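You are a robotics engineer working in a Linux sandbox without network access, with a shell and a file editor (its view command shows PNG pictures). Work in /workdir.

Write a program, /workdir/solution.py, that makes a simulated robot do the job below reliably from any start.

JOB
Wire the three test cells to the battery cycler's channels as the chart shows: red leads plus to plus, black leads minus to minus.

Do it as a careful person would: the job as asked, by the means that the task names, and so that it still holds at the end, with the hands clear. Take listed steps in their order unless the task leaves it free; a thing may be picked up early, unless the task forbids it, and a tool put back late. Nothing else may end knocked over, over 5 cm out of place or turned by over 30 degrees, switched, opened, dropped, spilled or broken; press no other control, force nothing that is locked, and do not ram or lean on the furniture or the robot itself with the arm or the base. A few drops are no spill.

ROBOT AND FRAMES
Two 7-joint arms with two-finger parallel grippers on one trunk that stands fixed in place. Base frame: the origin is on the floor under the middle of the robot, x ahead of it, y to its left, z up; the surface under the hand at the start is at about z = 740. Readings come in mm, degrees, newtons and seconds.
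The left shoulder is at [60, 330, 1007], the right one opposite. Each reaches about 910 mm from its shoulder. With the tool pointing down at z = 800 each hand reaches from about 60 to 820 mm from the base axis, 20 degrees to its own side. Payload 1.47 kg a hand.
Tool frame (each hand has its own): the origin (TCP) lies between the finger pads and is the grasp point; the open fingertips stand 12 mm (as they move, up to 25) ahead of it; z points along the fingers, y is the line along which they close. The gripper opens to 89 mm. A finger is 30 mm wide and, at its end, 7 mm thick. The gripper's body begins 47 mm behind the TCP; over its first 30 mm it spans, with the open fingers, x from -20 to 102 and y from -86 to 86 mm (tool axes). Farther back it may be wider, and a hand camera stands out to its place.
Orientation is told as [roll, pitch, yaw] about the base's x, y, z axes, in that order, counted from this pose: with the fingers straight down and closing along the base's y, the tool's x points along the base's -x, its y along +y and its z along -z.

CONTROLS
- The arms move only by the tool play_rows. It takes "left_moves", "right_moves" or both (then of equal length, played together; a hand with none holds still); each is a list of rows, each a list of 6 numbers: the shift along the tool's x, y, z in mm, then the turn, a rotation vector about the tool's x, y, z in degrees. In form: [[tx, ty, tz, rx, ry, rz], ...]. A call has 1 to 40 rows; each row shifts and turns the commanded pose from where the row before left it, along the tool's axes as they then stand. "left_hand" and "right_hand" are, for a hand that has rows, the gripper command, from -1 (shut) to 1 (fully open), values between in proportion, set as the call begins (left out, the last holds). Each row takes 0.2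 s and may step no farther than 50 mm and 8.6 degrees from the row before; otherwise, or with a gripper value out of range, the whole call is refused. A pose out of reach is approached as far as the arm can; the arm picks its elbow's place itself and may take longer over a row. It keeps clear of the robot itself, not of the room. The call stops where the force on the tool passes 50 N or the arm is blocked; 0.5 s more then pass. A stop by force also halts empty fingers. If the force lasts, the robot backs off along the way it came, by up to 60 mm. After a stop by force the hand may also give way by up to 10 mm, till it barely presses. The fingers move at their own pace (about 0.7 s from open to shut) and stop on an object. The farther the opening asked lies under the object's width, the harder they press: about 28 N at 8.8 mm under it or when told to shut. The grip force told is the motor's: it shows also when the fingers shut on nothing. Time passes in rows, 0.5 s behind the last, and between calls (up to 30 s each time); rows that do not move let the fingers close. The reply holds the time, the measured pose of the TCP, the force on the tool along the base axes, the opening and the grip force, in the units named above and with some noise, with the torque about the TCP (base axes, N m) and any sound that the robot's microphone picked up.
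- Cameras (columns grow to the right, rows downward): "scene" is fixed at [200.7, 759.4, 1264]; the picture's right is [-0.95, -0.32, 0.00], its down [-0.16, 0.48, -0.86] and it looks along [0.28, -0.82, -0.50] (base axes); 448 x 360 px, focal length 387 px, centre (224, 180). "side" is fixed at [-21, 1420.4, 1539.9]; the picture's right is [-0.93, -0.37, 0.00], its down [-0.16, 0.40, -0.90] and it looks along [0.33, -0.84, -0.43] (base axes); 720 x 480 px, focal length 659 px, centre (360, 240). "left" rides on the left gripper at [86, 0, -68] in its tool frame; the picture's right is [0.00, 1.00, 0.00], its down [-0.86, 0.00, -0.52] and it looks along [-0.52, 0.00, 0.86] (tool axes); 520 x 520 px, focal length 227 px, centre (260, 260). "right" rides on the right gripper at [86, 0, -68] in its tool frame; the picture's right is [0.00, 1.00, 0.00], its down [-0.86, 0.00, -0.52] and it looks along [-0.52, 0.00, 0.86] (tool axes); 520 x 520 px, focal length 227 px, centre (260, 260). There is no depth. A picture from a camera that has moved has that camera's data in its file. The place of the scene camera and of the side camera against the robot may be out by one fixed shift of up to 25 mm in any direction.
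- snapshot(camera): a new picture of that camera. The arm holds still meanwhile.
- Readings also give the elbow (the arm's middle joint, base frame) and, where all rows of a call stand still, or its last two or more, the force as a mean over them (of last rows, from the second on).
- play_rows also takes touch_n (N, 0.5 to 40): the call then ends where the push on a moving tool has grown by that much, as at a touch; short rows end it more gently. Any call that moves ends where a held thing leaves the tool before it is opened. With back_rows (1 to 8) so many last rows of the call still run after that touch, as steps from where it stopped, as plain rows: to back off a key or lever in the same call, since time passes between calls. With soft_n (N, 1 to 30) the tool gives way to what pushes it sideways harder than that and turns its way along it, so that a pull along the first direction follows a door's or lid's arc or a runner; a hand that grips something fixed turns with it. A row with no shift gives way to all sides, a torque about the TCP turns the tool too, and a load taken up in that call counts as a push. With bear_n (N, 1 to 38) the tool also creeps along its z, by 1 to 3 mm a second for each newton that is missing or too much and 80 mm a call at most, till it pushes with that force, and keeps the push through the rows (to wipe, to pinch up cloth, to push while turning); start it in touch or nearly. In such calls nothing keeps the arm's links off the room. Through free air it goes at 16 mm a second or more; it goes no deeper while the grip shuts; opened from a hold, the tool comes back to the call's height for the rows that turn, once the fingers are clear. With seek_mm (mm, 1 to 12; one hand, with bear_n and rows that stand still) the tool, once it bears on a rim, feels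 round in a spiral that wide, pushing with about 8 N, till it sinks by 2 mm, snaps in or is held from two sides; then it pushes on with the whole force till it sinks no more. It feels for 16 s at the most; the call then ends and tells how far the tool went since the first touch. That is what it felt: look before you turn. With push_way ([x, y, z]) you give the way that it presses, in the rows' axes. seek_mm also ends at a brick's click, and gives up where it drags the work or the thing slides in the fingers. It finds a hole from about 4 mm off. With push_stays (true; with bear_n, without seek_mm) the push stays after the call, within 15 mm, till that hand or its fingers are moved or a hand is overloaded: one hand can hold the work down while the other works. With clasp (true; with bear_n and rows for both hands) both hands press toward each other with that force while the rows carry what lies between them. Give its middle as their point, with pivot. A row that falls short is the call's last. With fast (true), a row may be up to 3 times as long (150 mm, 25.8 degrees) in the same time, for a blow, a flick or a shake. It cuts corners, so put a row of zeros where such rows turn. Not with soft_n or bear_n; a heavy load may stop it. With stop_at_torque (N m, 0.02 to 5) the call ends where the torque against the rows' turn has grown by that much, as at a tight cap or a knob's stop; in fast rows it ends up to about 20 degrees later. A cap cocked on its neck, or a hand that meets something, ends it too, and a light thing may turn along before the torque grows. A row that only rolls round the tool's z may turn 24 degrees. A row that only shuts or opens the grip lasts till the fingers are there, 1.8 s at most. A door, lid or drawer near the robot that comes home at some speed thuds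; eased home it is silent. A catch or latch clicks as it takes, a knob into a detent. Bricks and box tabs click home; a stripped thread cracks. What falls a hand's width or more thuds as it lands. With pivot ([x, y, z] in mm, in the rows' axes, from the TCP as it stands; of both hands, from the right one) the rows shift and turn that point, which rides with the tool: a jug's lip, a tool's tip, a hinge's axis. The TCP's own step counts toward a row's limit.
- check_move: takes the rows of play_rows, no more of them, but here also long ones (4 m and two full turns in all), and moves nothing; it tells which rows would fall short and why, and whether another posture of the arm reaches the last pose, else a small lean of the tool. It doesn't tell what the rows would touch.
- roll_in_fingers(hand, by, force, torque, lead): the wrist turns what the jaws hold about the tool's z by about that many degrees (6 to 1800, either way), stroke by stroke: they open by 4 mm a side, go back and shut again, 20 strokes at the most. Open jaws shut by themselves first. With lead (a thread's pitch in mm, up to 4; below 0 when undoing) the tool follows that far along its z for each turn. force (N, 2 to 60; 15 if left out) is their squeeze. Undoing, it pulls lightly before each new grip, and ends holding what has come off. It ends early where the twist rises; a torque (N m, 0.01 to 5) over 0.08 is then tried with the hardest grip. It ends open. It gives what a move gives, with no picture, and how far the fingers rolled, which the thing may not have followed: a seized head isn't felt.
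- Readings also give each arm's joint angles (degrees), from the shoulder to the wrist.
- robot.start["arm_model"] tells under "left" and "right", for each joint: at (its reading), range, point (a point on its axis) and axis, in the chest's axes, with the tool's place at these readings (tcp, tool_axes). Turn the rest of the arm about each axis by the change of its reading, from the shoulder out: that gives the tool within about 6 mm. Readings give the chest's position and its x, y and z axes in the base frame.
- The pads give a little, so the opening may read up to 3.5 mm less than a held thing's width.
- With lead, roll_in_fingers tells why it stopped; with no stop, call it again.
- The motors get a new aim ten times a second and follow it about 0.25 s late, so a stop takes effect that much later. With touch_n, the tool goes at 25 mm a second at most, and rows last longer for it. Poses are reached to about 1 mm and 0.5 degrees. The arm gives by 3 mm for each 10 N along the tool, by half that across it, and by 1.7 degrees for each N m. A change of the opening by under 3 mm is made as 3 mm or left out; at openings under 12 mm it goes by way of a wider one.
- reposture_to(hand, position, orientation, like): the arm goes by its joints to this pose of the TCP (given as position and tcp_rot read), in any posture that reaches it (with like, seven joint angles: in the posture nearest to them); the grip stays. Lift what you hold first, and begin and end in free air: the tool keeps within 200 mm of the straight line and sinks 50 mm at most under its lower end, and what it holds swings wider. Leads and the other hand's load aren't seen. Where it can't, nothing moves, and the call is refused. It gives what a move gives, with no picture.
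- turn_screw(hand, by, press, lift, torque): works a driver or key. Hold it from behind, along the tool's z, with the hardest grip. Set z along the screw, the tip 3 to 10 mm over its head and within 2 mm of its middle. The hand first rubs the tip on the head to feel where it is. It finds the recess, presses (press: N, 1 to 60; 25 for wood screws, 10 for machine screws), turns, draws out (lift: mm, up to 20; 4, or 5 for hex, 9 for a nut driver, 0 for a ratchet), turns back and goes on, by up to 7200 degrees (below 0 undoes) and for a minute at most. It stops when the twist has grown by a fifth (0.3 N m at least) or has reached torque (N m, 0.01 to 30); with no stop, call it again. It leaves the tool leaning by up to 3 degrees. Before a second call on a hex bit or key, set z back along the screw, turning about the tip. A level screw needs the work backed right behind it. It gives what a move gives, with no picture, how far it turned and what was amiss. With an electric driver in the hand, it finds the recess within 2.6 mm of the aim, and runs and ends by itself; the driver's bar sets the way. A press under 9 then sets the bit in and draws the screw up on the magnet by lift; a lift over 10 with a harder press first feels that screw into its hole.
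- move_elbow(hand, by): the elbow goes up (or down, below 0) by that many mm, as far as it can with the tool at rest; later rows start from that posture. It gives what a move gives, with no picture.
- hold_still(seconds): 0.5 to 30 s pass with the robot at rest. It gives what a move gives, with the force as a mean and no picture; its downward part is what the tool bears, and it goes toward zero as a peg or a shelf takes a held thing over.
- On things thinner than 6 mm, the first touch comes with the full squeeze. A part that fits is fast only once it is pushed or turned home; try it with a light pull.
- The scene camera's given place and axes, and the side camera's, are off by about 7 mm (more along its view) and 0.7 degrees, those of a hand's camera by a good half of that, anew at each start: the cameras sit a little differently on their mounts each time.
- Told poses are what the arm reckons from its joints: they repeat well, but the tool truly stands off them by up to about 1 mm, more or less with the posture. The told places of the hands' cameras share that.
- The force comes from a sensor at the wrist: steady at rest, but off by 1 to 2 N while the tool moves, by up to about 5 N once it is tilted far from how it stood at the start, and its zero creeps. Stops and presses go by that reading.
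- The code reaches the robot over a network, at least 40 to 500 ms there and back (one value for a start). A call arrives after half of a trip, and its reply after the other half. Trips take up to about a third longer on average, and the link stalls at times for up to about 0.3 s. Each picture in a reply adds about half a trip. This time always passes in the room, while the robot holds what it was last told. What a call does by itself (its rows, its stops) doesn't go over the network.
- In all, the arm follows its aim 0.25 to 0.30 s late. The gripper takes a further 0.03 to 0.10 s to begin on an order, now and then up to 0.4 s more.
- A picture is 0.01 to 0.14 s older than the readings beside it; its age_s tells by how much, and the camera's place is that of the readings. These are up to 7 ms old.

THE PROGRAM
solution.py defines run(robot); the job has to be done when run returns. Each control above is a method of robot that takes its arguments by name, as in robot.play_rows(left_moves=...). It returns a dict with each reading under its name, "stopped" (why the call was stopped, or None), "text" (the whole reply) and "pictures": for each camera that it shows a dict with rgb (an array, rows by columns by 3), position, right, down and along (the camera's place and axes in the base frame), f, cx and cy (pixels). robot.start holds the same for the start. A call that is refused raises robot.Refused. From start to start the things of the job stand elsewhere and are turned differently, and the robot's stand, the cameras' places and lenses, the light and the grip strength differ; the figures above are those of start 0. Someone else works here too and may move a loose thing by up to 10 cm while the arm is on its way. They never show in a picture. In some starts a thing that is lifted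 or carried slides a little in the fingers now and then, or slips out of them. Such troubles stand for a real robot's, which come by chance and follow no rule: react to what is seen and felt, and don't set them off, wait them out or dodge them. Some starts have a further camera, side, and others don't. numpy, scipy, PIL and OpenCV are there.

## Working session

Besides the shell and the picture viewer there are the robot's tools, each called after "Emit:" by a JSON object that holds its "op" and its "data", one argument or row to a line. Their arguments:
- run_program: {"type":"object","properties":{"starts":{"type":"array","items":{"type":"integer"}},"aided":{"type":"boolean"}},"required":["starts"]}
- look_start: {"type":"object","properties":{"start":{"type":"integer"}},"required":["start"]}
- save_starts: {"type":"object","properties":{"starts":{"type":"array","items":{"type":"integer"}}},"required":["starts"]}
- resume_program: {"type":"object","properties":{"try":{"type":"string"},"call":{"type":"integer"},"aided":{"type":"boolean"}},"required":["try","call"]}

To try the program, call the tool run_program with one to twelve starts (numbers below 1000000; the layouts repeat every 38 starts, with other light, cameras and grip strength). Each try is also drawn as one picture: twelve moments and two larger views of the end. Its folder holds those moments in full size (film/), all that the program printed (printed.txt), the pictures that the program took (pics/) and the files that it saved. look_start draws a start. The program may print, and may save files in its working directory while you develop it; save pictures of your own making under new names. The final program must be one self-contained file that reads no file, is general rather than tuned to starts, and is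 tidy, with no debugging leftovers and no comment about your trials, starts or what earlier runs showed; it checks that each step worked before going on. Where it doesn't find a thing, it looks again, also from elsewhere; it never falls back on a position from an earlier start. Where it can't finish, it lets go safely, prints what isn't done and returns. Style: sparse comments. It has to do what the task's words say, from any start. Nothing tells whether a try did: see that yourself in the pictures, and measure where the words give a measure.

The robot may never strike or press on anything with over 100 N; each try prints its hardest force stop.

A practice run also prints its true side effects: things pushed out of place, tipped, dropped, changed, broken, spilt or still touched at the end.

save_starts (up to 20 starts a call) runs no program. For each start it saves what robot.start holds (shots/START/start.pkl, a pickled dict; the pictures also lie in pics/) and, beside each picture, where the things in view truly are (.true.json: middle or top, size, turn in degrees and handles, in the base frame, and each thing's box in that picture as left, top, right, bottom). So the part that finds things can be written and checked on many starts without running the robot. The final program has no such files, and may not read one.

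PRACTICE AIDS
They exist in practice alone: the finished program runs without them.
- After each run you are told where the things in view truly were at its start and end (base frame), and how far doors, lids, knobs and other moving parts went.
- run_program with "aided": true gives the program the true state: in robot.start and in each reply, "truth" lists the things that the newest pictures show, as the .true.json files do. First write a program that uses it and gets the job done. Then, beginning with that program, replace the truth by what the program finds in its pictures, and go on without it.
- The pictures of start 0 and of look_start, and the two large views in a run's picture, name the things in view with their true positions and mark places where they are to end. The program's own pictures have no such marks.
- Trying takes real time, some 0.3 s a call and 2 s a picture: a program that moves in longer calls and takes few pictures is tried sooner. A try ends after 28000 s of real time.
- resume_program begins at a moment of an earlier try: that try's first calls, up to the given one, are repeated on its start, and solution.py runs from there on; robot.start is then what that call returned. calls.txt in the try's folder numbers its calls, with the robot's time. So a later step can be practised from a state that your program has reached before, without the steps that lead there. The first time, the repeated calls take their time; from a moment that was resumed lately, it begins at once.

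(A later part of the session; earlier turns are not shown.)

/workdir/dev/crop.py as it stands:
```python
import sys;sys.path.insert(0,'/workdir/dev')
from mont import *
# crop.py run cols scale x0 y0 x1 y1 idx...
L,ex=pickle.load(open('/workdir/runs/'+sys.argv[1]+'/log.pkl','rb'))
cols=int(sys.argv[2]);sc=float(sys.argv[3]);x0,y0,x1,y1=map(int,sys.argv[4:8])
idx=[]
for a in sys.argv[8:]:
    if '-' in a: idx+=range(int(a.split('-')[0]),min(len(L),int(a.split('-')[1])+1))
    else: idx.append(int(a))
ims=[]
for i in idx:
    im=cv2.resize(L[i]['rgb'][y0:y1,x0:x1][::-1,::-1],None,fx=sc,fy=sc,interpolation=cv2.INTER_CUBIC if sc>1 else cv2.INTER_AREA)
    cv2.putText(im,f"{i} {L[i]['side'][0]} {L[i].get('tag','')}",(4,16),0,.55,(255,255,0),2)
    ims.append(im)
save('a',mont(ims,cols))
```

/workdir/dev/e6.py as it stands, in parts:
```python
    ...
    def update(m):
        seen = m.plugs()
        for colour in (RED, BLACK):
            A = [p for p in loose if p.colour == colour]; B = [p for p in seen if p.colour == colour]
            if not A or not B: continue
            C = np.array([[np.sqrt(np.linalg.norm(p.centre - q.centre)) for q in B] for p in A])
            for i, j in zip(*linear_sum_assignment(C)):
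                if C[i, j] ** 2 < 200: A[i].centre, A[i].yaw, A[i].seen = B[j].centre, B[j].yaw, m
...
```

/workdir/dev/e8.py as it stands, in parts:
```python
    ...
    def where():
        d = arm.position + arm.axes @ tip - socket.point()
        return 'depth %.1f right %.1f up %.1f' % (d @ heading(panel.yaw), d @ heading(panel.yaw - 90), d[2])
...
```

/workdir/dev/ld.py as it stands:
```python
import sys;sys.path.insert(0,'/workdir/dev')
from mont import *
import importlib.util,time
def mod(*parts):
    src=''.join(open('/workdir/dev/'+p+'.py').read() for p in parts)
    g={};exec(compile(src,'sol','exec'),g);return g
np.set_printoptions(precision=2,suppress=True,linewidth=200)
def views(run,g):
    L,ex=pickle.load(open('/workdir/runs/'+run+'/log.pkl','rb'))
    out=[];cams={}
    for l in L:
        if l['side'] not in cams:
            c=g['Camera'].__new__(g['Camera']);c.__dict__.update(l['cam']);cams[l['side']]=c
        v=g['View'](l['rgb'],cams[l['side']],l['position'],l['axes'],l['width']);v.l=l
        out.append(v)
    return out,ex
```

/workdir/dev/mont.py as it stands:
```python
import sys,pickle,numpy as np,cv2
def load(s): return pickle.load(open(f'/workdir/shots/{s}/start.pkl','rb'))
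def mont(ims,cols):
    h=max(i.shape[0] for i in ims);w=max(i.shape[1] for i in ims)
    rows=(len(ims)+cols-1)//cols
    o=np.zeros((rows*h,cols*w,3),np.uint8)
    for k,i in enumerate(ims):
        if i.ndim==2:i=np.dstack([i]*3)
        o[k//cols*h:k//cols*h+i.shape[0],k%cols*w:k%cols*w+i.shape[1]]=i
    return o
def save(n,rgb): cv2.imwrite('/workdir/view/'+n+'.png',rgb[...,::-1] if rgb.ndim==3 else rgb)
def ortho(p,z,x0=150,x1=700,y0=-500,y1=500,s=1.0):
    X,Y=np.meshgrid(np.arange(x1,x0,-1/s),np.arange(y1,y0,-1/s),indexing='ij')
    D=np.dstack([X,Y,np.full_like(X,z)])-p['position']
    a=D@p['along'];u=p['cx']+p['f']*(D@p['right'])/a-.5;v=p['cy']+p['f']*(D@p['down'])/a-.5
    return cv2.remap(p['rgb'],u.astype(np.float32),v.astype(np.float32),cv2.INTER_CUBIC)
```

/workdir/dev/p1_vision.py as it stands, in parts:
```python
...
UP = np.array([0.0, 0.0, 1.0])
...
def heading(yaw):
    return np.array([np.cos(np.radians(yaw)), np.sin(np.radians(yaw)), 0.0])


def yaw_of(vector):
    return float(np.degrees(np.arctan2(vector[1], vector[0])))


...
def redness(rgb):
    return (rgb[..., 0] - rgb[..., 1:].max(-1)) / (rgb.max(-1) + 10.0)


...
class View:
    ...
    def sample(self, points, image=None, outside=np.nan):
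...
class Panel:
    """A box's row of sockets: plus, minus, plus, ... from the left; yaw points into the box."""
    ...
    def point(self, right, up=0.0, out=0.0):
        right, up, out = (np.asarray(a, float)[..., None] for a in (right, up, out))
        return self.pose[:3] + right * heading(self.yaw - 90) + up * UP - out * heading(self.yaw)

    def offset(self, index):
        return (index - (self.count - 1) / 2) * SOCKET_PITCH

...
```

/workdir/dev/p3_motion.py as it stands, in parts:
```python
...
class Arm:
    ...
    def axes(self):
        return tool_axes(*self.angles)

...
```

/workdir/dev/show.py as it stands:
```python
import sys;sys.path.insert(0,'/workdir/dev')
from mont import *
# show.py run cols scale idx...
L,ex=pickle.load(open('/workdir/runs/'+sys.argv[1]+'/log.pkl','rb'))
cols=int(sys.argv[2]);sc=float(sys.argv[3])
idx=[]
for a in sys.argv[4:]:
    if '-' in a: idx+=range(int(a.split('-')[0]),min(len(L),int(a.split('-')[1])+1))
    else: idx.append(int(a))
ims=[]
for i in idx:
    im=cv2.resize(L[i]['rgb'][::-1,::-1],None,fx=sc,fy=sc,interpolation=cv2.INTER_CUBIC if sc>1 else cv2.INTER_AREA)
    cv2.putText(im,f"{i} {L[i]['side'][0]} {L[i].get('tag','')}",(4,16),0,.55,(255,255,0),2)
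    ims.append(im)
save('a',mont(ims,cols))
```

```bash
cd /workdir; for r in runs/013*; do echo $r; tail -1 $r/calls.txt; grep -v '^\[pic' $r/notes.txt | sed 's/ M \[[^]]*\]//' | cut -c1-330; done; ls -l --time-style=full-iso runs/013*/notes.txt
```

```text
runs/013_start2
119 178.7 s snapshot
grip 45.5 l [544.8, 259.9, 766.4] [0.2, -0.3, 15.4] F [0.2, -0.1, 0.0] w 12.9 27.6 
[1, 2, 3, 4]
===== soft 0 0 depth -4.4 right 0.2 up 0.2 54.1
depth 7.8 right 0.1 up -0.1 56.7 l [583.5, 241.8, 810.2] [0.0, -0.1, -0.4] F [-5.1, -0.1, 0.7] w 12.9 27.7 
===== soft 2 0 depth -4.9 right 2.1 up -0.5 61.4
depth 7.9 right 0.1 up -0.2 63.9 l [583.8, 241.6, 810.4] [0.0, 0.4, -0.1] F [-5.0, 1.8, 0.9] w 12.9 27.9 
===== soft 0 -2 depth -4.9 right 0.7 up -1.8 69.9
depth 3.4 right -0.2 up -1.2 72.4 l [579.3, 242.0, 809.6] [-0.1, 0.6, -0.1] F [-19.6, -0.7, 5.4] w 12.9 27.5 
===== soft 0 2 depth -4.7 right 0.2 up 2.0 78.1
depth 7.9 right 0.2 up 0.1 80.6 l [583.8, 241.8, 810.8] [0.0, 0.5, -0.5] F [-4.8, 0.3, -2.1] w 12.9 27.5 
===== soft -2.7 0 depth -5.2 right -2.8 up -0.7 86.3
depth 2.0 right -2.8 up -0.9 88.8 l [578.1, 244.5, 810.1] [0.0, 1.0, -0.1] F [-19.3, -0.8, 5.0] w 12.9 27.4 
===== seek 0 0 depth -5.4 right 0.1 up -0.8 93.6
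depth 14.8 right 0.1 up 0.1 98.6 l [590.9, 242.0, 811.1] [0.0, 1.0, -0.7] F [-1.4, 0.3, 0.4] w 12.9 27.7 stopped in row 2 (left hand): it sank and bears again, or is held from two sides; the commanded pose is now the measured one the left tool went since the first touch: [7.2, 0.0, 0.4] stopped in row 2 (left hand): it sank and 
===== seek 2 0 depth -5.3 right 2.1 up 0.3 102.4
depth 14.6 right 0.1 up -0.1 107.5 l [590.8, 241.3, 811.2] [0.3, 1.4, 0.2] F [-0.5, 0.6, -0.2] w 12.9 28.1 stopped in row 2 (left hand): it sank and bears again, or is held from two sides; the commanded pose is now the measured one the left tool went since the first touch: [7.1, -0.1, 0.7] stopped in row 2 (left hand): it sank a
===== seek 0 -2 depth -4.6 right -0.3 up -1.3 113.1
depth 14.6 right 0.1 up 0.2 118.5 l [590.6, 242.1, 811.1] [-0.4, 0.8, -0.6] F [-0.5, -0.6, -0.5] w 12.9 28.0 stopped in row 2 (left hand): it sank and bears again, or is held from two sides; the commanded pose is now the measured one the left tool went since the first touch: [12.5, 0.2, 2.3] stopped in row 2 (left hand): it sank
===== seek 0 2 depth -4.7 right 0.1 up 1.3 122.2
depth 13.8 right 0.0 up -0.1 127.0 l [590.2, 241.9, 811.5] [-0.1, 1.9, -0.4] F [-1.9, -0.3, -0.7] w 12.9 28.7 stopped in row 2 (left hand): it sank and bears again, or is held from two sides; the commanded pose is now the measured one the left tool went since the first touch: [6.3, 0.2, 0.5] stopped in row 2 (left hand): it sank
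===== seek -3.5 0 depth -4.8 right -3.5 up -0.3 131.0
depth 13.0 right 0.2 up 0.7 138.2 l [589.2, 241.3, 811.9] [0.2, 1.3, 0.0] F [-0.5, 0.6, -0.2] w 12.9 27.9 stopped in row 2 (left hand): it sank and bears again, or is held from two sides; the commanded pose is now the measured one the left tool went since the first touch: [11.5, -4.1, 1.5] stopped in row 2 (left hand): it sank a
===== seek 0 -3.5 depth -4.8 right -0.3 up -3.7 141.9
depth 11.7 right 0.2 up 1.0 151.4 l [588.0, 241.4, 812.4] [0.3, 1.6, -0.1] F [-1.8, 0.5, -1.1] w 12.9 28.3 stopped in row 2 (left hand): it sank and bears again, or is held from two sides; the commanded pose is now the measured one the left tool went since the first touch: [10.2, -0.2, 5.8] stopped in row 2 (left hand): it sank 
===== seek 3 3 depth -4.5 right 2.7 up 2.5 155.2
depth 10.4 right -0.0 up 0.9 162.0 l [587.0, 241.5, 812.8] [0.2, 2.3, 0.1] F [-1.7, 0.1, -1.0] w 12.9 27.6 stopped in row 2 (left hand): it sank and bears again, or is held from two sides; the commanded pose is now the measured one the left tool went since the first touch: [9.3, 2.9, 0.1] stopped in row 2 (left hand): it sank an
===== full 1.5 -1.5 depth -5.3 right 1.4 up -1.1 165.7
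depth 11.2 right 0.1 up 0.9 172.0 l [587.6, 241.6, 812.5] [0.0, 1.9, -0.1] F [-1.5, 0.8, -0.8] w 12.9 27.9 stopped in row 2 (left hand): it sank and bears again, or is held from two sides; the commanded pose is now the measured one the left tool went since the first touch: [10.3, 1.2, 3.4] stopped in row 2 (left hand): it sank a
depth 11.2 right 0.1 up 0.9 173.2 l [587.6, 241.6, 812.5] [0.0, 1.8, -0.1] F [-1.1, 0.2, -0.7] w 12.9 27.3 
runs/013_start3
118 165.9 s snapshot
grip 36.2 l [542.0, 31.6, 766.3] [0.1, 0.0, 7.5] F [0.1, 0.4, 0.3] w 12.7 28.2 
[1, 2, 3, 4]
===== soft 0 0 depth -4.8 right -0.5 up -0.4 44.0
depth 7.1 right 0.0 up -0.1 46.2 l [576.4, 80.0, 809.6] [0.2, 0.2, 5.7] F [-4.8, 1.2, 1.8] w 12.7 28.1 
===== soft 2 0 depth -5.6 right 1.3 up -0.4 51.3
depth 2.0 right 1.6 up -0.8 53.5 l [571.6, 77.9, 809.2] [0.4, 0.6, 5.7] F [-13.3, 3.4, 4.1] w 12.7 28.0 
===== soft 0 -2 depth -5.4 right -0.3 up -2.3 58.6
depth 1.4 right 0.0 up -3.2 60.9 l [570.9, 79.6, 806.8] [0.3, 0.7, 5.5] F [-12.7, 1.3, 3.3] w 12.7 27.9 
===== soft 0 2 depth -5.7 right 0.1 up 1.9 66.0
depth 6.5 right -0.2 up 0.3 68.2 l [575.8, 80.4, 810.1] [-0.1, 0.3, 5.5] F [-2.8, -0.6, -2.0] w 12.7 27.7 
===== soft -2.7 0 depth -5.0 right -3.1 up 0.2 72.5
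depth 6.7 right -0.2 up 0.3 74.7 l [575.8, 80.7, 809.9] [-0.1, 0.0, 5.1] F [-3.1, -2.5, 0.3] w 12.7 27.9 
===== seek 0 0 depth -4.8 right 0.2 up -0.1 78.9
depth 14.2 right -0.0 up 0.2 82.7 l [584.0, 80.8, 810.9] [0.6, 1.7, 5.5] F [-1.4, -0.1, -0.5] w 12.7 27.9 stopped in row 2 (left hand): it sank and bears again, or is held from two sides; the commanded pose is now the measured one the left tool went since the first touch: [11.5, 1.2, 1.6] stopped in row 2 (left hand): it sank an
===== seek 2 0 depth -5.3 right 1.9 up -0.0 86.1
depth 13.4 right 0.0 up 0.6 90.1 l [583.0, 80.1, 811.0] [1.6, 1.2, 5.8] F [-1.0, 0.2, -0.8] w 12.7 28.4 stopped in row 2 (left hand): it sank and bears again, or is held from two sides; the commanded pose is now the measured one the left tool went since the first touch: [11.8, 2.3, 1.9] stopped in row 2 (left hand): it sank and 
===== seek 0 -2 depth -4.4 right 0.0 up -1.9 93.5
depth 12.7 right -0.3 up 0.7 99.8 l [582.5, 80.5, 811.4] [0.8, 1.6, 6.0] F [-1.4, 0.7, -0.4] w 12.7 28.4 stopped in row 2 (left hand): it sank and bears again, or is held from two sides; the commanded pose is now the measured one the left tool went since the first touch: [11.6, 1.1, 4.4] stopped in row 2 (left hand): it sank and
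===== seek 0 2 depth -4.7 right 0.1 up 2.0 104.8
depth 14.6 right -0.1 up -0.0 119.3 l [584.1, 81.6, 810.3] [-2.0, 1.1, 5.8] F [-0.7, 0.3, 0.0] w 12.7 28.1 stopped in row 2 (left hand): it sank and bears again, or is held from two sides; the commanded pose is now the measured one the left tool went since the first touch: [6.7, 1.4, -1.4] stopped in row 2 (left hand): it sank a
===== seek -3.5 0 depth -4.7 right -2.8 up -0.1 122.7
depth 14.2 right -0.1 up -0.3 127.3 l [583.8, 81.5, 810.2] [-0.3, 1.3, 5.0] F [-0.4, -0.6, -0.1] w 12.7 27.3 stopped in row 2 (left hand): it sank and bears again, or is held from two sides; the commanded pose is now the measured one the left tool went since the first touch: [13.0, -0.9, 1.5] stopped in row 2 (left hand): it san
===== seek 0 -3.5 depth -5.6 right 0.0 up -3.7 130.7
depth 13.0 right -0.1 up 0.7 139.7 l [582.7, 80.5, 811.2] [0.8, 1.4, 5.7] F [-1.5, 0.6, -0.6] w 12.7 28.2 stopped in row 2 (left hand): it sank and bears again, or is held from two sides; the commanded pose is now the measured one the left tool went since the first touch: [11.6, 1.5, 6.6] stopped in row 2 (left hand): it sank an
===== seek 3 3 depth -5.4 right 3.0 up 3.3 143.1
depth 10.1 right -0.0 up 1.6 148.1 l [579.9, 80.6, 812.5] [0.0, 1.9, 5.5] F [-1.6, 0.3, -0.3] w 12.7 28.1 stopped in row 2 (left hand): it sank and bears again, or is held from two sides; the commanded pose is now the measured one the left tool went since the first touch: [8.5, 4.7, 0.7] stopped in row 2 (left hand): it sank and
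===== full 1.5 -1.5 depth -5.3 right 1.2 up -1.8 151.5
depth 8.6 right -0.1 up 2.1 160.0 l [578.9, 79.5, 813.6] [1.7, 2.9, 6.3] F [-1.5, 0.8, -0.3] w 12.7 28.2 stopped in row 2 (left hand): it sank and bears again, or is held from two sides; the commanded pose is now the measured one the left tool went since the first touch: [7.6, 1.6, 6.8] stopped in row 2 (left hand): it sank and 
depth 8.6 right -0.2 up 2.1 161.1 l [578.9, 79.5, 813.5] [1.8, 2.8, 6.3] F [-0.6, 0.6, -0.6] w 12.7 28.1 
-rw-r--r-- 1 agent agent 5708 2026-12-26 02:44:41.096290699 +0000 runs/013_start2/notes.txt
-rw-r--r-- 1 agent agent 5681 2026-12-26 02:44:56.691316580 +0000 runs/013_start3/notes.txt
```

```bash
cd /workdir; grep -h -A1 '===== full' runs/013*/notes.txt | cut -c1-1200; python3 dev/crop.py 013_start3 8 2.2 220 260 300 420 9-24
```

```text
===== full 1.5 -1.5 depth -5.3 right 1.4 up -1.1 165.7
depth 11.2 right 0.1 up 0.9 172.0 l [587.6, 241.6, 812.5] [0.0, 1.9, -0.1] F [-1.5, 0.8, -0.8] M [0.03, -0.09, -0.01] w 12.9 27.9 stopped in row 2 (left hand): it sank and bears again, or is held from two sides; the commanded pose is now the measured one the left tool went since the first touch: [10.3, 1.2, 3.4] stopped in row 2 (left hand): it sank and bears again, or is held from two sides; the commanded pose is now the measured one
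--
===== full 1.5 -1.5 depth -5.3 right 1.2 up -1.8 151.5
depth 8.6 right -0.1 up 2.1 160.0 l [578.9, 79.5, 813.6] [1.7, 2.9, 6.3] F [-1.5, 0.8, -0.3] M [-0.04, -0.02, 0.01] w 12.7 28.2 stopped in row 2 (left hand): it sank and bears again, or is held from two sides; the commanded pose is now the measured one the left tool went since the first touch: [7.6, 1.6, 6.8] stopped in row 2 (left hand): it sank and bears again, or is held from two sides; the commanded pose is now the measured one
```

View /workdir/view/a.png

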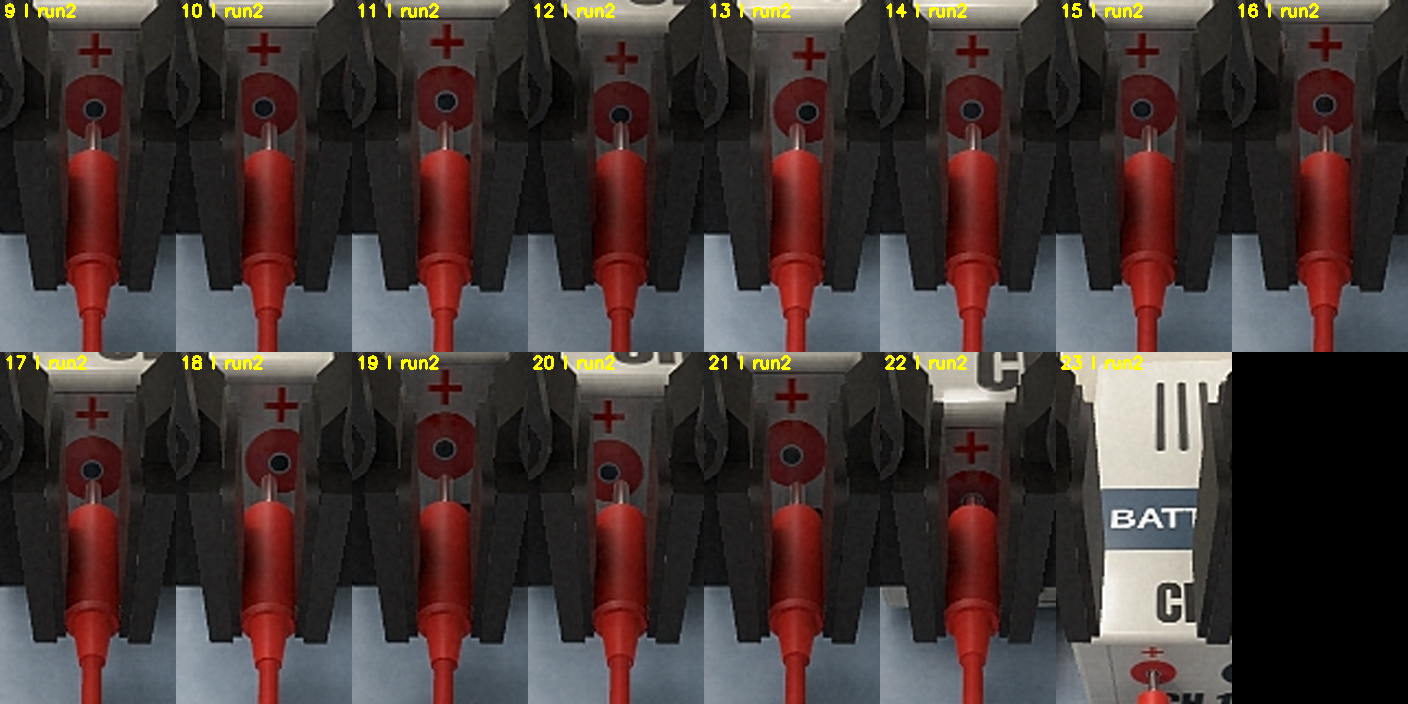

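```bash
cd /workdir; cat dev/p2b_chart.py | head -40; cat > dev/t12.py <<'E'
from ld import *
g=mod('p1_vision','p2_plugs');globals().update(g)
def find_bore(view, panel, index, R):
    turn = np.radians(np.arange(0, 360, 22.5))
    rays = np.cos(turn)[:, None] * heading(panel.yaw - 90) + np.sin(turn)[:, None] * UP
    right, out = np.meshgrid(*[np.arange(-7, 7.1, 0.2)] * 2)
    centres = panel.point(panel.offset(index) + right, 0.0, out)
    hole, ring, disc = (view.sample(centres[..., None, :] + radius * rays) for radius in (R-1.4, R, R+1.5))
    score = np.log((ring[..., 1] + 5) / (np.maximum(hole, disc)[..., 1] + 5)).clip(-0.2, 0.5).mean(-1)
    best = score > score.max() - 0.03
    return score.max(), right[best].mean(), out[best].mean(), redness(disc[best]).mean(), np.where(np.hypot(right-right[best].mean(),out-out[best].mean())>2.5,score,-1).max()
for run,idx in (('012_start0',[24,27,30,33,36,41,45,49,54,60,63,68,83]),('013_start2',range(9,22)),('013_start3',range(9,22))):
    V,ex=views(run,g)
    for i in idx:
        v=V[i]
        # fake panel: socket where the tip points
        yaw=yaw_of(-v.axes[:,0]);tip=v.position+v.axes@[-39,0,19.7]
        p=Panel(1,[*(tip+7*heading(yaw))[:2],790,yaw])
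        print(run,i,[round(float(find_bore(v,p,0,R)[0]),2) for R in (2.6,2.8,3.0,3.2,3.4)],np.array(find_bore(v,p,0,3.0)))
E
cd dev; python3 t12.py
```

```text
# ---------------------------------------------------------------- chart

CELLS, CHANNELS = "ABCD", "1234"
GLYPHS = """
.+####.. .####+.. ..+##+.. .#####.. ...+#+.. ..+##+.. ..+##+.. ..+###+.
.+####+. .#####+. .######. .######. ..+###.. .######. .#####+. ..+###+.
.+####+. .##++##. .##++##. .##++##. ..####.. .##++##. .##++##. ..####+.
.+####+. .##.+##. .##..##. .##..##. ...+##.. .##..##. .++.+##. ..#####.
.+####+. .##++##. .##..##. .##..##. ...+##.. .++.+##. ....###. .+#+###.
.##+##+. .#####+. .##..++. .##..##. ...+##.. ....##+. ...+##+. .+#+###.
.##++#+. .#####+. .##..... .##..##. ...+##.. ...+##.. ...+##+. .##.+##.
.##++##. .##++##. .##..... .##..##. ...+##.. ..+##+.. ....+##. .##.+##.
.##++##. .##..##. .##..##. .##..##. ...+##.. ..##+... .++..##. +##+###.
.######. .##..##. .##..##. .##..##. ...+##.. .+##.... +##..##+ +######+
+######+ .##++##. .##++##. .##++##. ...+##.. .##+.... +##++##. +######+
+##++##+ .#####+. .######. .######. ...+##.. .######. .######. ....###.
+#+..+#+ .####+.. ..+##+.. .#####.. ...+##.. .######. ..+##+.. ....+#+.
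"""


def glyph_likeness(glyph, name):
    place = (CELLS + CHANNELS).index(name)
    art = [[".+#".index(mark) for mark in line.split()[place]] for line in GLYPHS.strip().splitlines()]
    return np.corrcoef(glyph.ravel(), np.ravel(art))[0, 1]


def read_glyph(ink, names):
    """The rightmost letter or digit in a strip of ink, or None unless it is plain which it is."""
    labels, _ = ndimage.label(ink > 0.5)
    boxes = [box for box in ndimage.find_objects(labels) if 0.45 < (box[0].stop - box[0].start) / len(ink) < 0.8]
    if not boxes:
        return None
    rows, columns = max(boxes, key=lambda box: box[1].stop)
    height = rows.stop - rows.start
    middle = ((columns.start + columns.stop - 1) / 2, (rows.start + rows.stop - 1) / 2)
    glyph = cv2.getRectSubPix(ink, (round(0.62 * height), height), middle)
    glyph = cv2.resize(glyph, (8, 13), interpolation=cv2.INTER_AREA)
    (second, _), (best, name) = sorted((glyph_likeness(glyph, name), name) for name in names)[-2:]
012_start0 24 [0.5, 0.5, 0.5, 0.47, 0.19] [ 0.5   0.5  -1.   -0.13  0.14]
012_start0 27 [0.45, 0.49, 0.48, 0.37, 0.16] [ 0.48  0.87 -0.9   0.54  0.07]
012_start0 30 [0.5, 0.5, 0.5, 0.41, 0.14] [ 0.5   0.17 -1.29 -0.22  0.1 ]
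012_start0 33 [0.5, 0.5, 0.49, 0.37, 0.13] [ 0.49  0.   -0.5  -0.13  0.12]
012_start0 36 [0.49, 0.5, 0.49, 0.34, 0.13] [ 0.49 -0.8  -0.2   0.55  0.07]
012_start0 41 [0.5, 0.5, 0.5, 0.42, 0.17] [ 0.5  -1.06  0.4   0.59  0.05]
012_start0 45 [0.5, 0.5, 0.5, 0.48, 0.26] [ 0.5  -0.1  -0.84 -0.13  0.12]
012_start0 49 [0.5, 0.5, 0.5, 0.48, 0.28] [ 0.5   0.52 -1.09  0.6   0.14]
012_start0 54 [0.46, 0.49, 0.48, 0.38, 0.17] [ 0.48  0.68 -0.36  0.55  0.06]
012_start0 60 [0.5, 0.5, 0.5, 0.42, 0.16] [ 0.5   0.1  -2.   -0.24  0.08]
012_start0 63 [0.5, 0.5, 0.5, 0.46, 0.24] [ 0.5   0.18 -0.97  0.58  0.08]
012_start0 68 [0.5, 0.5, 0.5, 0.48, 0.28] [ 0.5  -0.5  -1.1  -0.12  0.09]
012_start0 83 [0.44, 0.48, 0.45, 0.33, 0.13] [ 0.45 -1.03 -0.23  0.51  0.06]
013_start2 9 [0.39, 0.42, 0.41, 0.32, 0.17] [ 0.41 -0.42  2.47  0.48  0.07]
013_start2 10 [0.43, 0.46, 0.45, 0.35, 0.16] [ 0.45 -2.5   1.6   0.47  0.07]
013_start2 11 [0.49, 0.5, 0.5, 0.4, 0.19] [ 0.5  -0.88  1.36  0.49  0.08]
013_start2 12 [0.33, 0.36, 0.35, 0.29, 0.18] [ 0.35 -0.64  2.38  0.45  0.04]
013_start2 13 [0.48, 0.5, 0.49, 0.41, 0.18] [0.49 2.58 1.63 0.46 0.04]
013_start2 14 [0.49, 0.49, 0.48, 0.37, 0.16] [ 0.48 -0.5   1.1   0.5   0.06]
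013_start2 15 [0.42, 0.45, 0.44, 0.34, 0.16] [ 0.44 -2.31  1.34  0.46  0.07]
013_start2 16 [0.49, 0.5, 0.5, 0.43, 0.19] [ 0.5  -0.02  1.63  0.49  0.06]
013_start2 17 [0.35, 0.39, 0.39, 0.32, 0.19] [ 0.39 -0.5   2.1   0.46  0.06]
013_start2 18 [0.45, 0.47, 0.47, 0.4, 0.21] [0.47 3.25 1.95 0.41 0.04]
013_start2 19 [0.5, 0.5, 0.5, 0.41, 0.18] [ 0.5  -0.13  1.51  0.51  0.06]
013_start2 20 [0.33, 0.39, 0.39, 0.32, 0.18] [ 0.39 -3.1   2.3   0.43  0.05]
013_start2 21 [0.47, 0.5, 0.5, 0.45, 0.24] [ 0.5  -1.67  1.09  0.49  0.07]
013_start3 9 [0.46, 0.47, 0.46, 0.42, 0.26] [0.46 0.32 2.12 0.57 0.12]
013_start3 10 [0.48, 0.49, 0.5, 0.46, 0.33] [ 0.5  -1.48  1.38  0.59  0.16]
013_start3 11 [0.5, 0.5, 0.5, 0.48, 0.32] [0.5  0.25 1.61 0.57 0.14]
013_start3 12 [0.37, 0.41, 0.41, 0.38, 0.27] [ 0.41 -0.26  1.69  0.54  0.14]
013_start3 13 [0.47, 0.48, 0.46, 0.39, 0.25] [0.46 2.77 2.49 0.57 0.06]
013_start3 14 [0.45, 0.47, 0.46, 0.44, 0.27] [ 0.46 -0.44  2.24  0.57  0.14]
013_start3 15 [0.49, 0.5, 0.5, 0.47, 0.32] [ 0.5  -1.94  1.7   0.57  0.1 ]
013_start3 16 [0.5, 0.5, 0.5, 0.49, 0.34] [ 0.5  -0.22  2.5   0.57  0.14]
013_start3 17 [0.44, 0.44, 0.43, 0.37, 0.21] [ 0.43 -0.37  2.48  0.56  0.13]
013_start3 18 [0.49, 0.49, 0.5, 0.42, 0.27] [0.5  2.72 2.24 0.58 0.1 ]
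013_start3 19 [0.5, 0.5, 0.5, 0.48, 0.33] [ 0.5  -0.25  2.01  0.57  0.13]
013_start3 20 [0.4, 0.41, 0.4, 0.34, 0.18] [ 0.4  -3.36  2.02  0.51  0.15]
013_start3 21 [0.5, 0.5, 0.5, 0.47, 0.27] [ 0.5  -1.6   1.9   0.55  0.07]
```

```bash
cd /workdir; sed -n 40,70p dev/p2b_chart.py; python3 dev/show.py 012_start0 3 0.9 7 292 293
```

```text
    (second, _), (best, name) = sorted((glyph_likeness(glyph, name), name) for name in names)[-2:]
    return name if best > 0.8 and best - second > 0.02 else None


def read_chart(view, cycler):
    """The chart's wired rows that can be read, as (cell, channel); each row is found by its red line."""
    up, right = np.meshgrid(np.arange(340, -40, -1.0), np.arange(-380, 380, 1.0), indexing="ij")
    foot = np.array([cycler.pose[0] + 200, cycler.pose[1], TABLE_Z])
    slope = np.sin(CHART_LEAN) * heading(0) + np.cos(CHART_LEAN) * UP
    rgb = view.sample(foot + up[..., None] * slope + right[..., None] * heading(-90), outside=0)
    paper = cv2.morphologyEx(cv2.GaussianBlur(rgb, (0, 0), 1.5), cv2.MORPH_CLOSE, np.ones((25, 25)))
    shade = (rgb + 5) / (paper + 5)
    labels, _ = ndimage.label(ndimage.uniform_filter(shade[..., 0] - shade[..., 1], (1, 3)) > 0.09)
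    wiring = []
    for label, (rows, columns) in enumerate(ndimage.find_objects(labels), 1):
        if not (55 < columns.stop - columns.start < 130 and rows.stop - rows.start < 25):
            continue
        y, x = np.nonzero(labels == label)
        slant, half = np.polyfit(x, y, 1)[0], (x.max() - x.min()) / 2
        row = []
        for names, first in ((CELLS, -3.3), (CHANNELS, 2.3)):
            down, along = np.meshgrid(np.arange(-0.35, 0.8, 0.02), first + np.arange(0, 1.6, 0.02), indexing="ij")
            places = [y.mean() + half * (down + slant * along), x.mean() + half * along]
            ink = 1 - ndimage.map_coordinates(shade[..., 1], places, order=1, cval=1.0)
            row.append(read_glyph((ink / max(np.percentile(ink, 97), 0.3)).astype(np.float32), names))
        if all(row):
            wiring.append(tuple(row))
    return wiring
```

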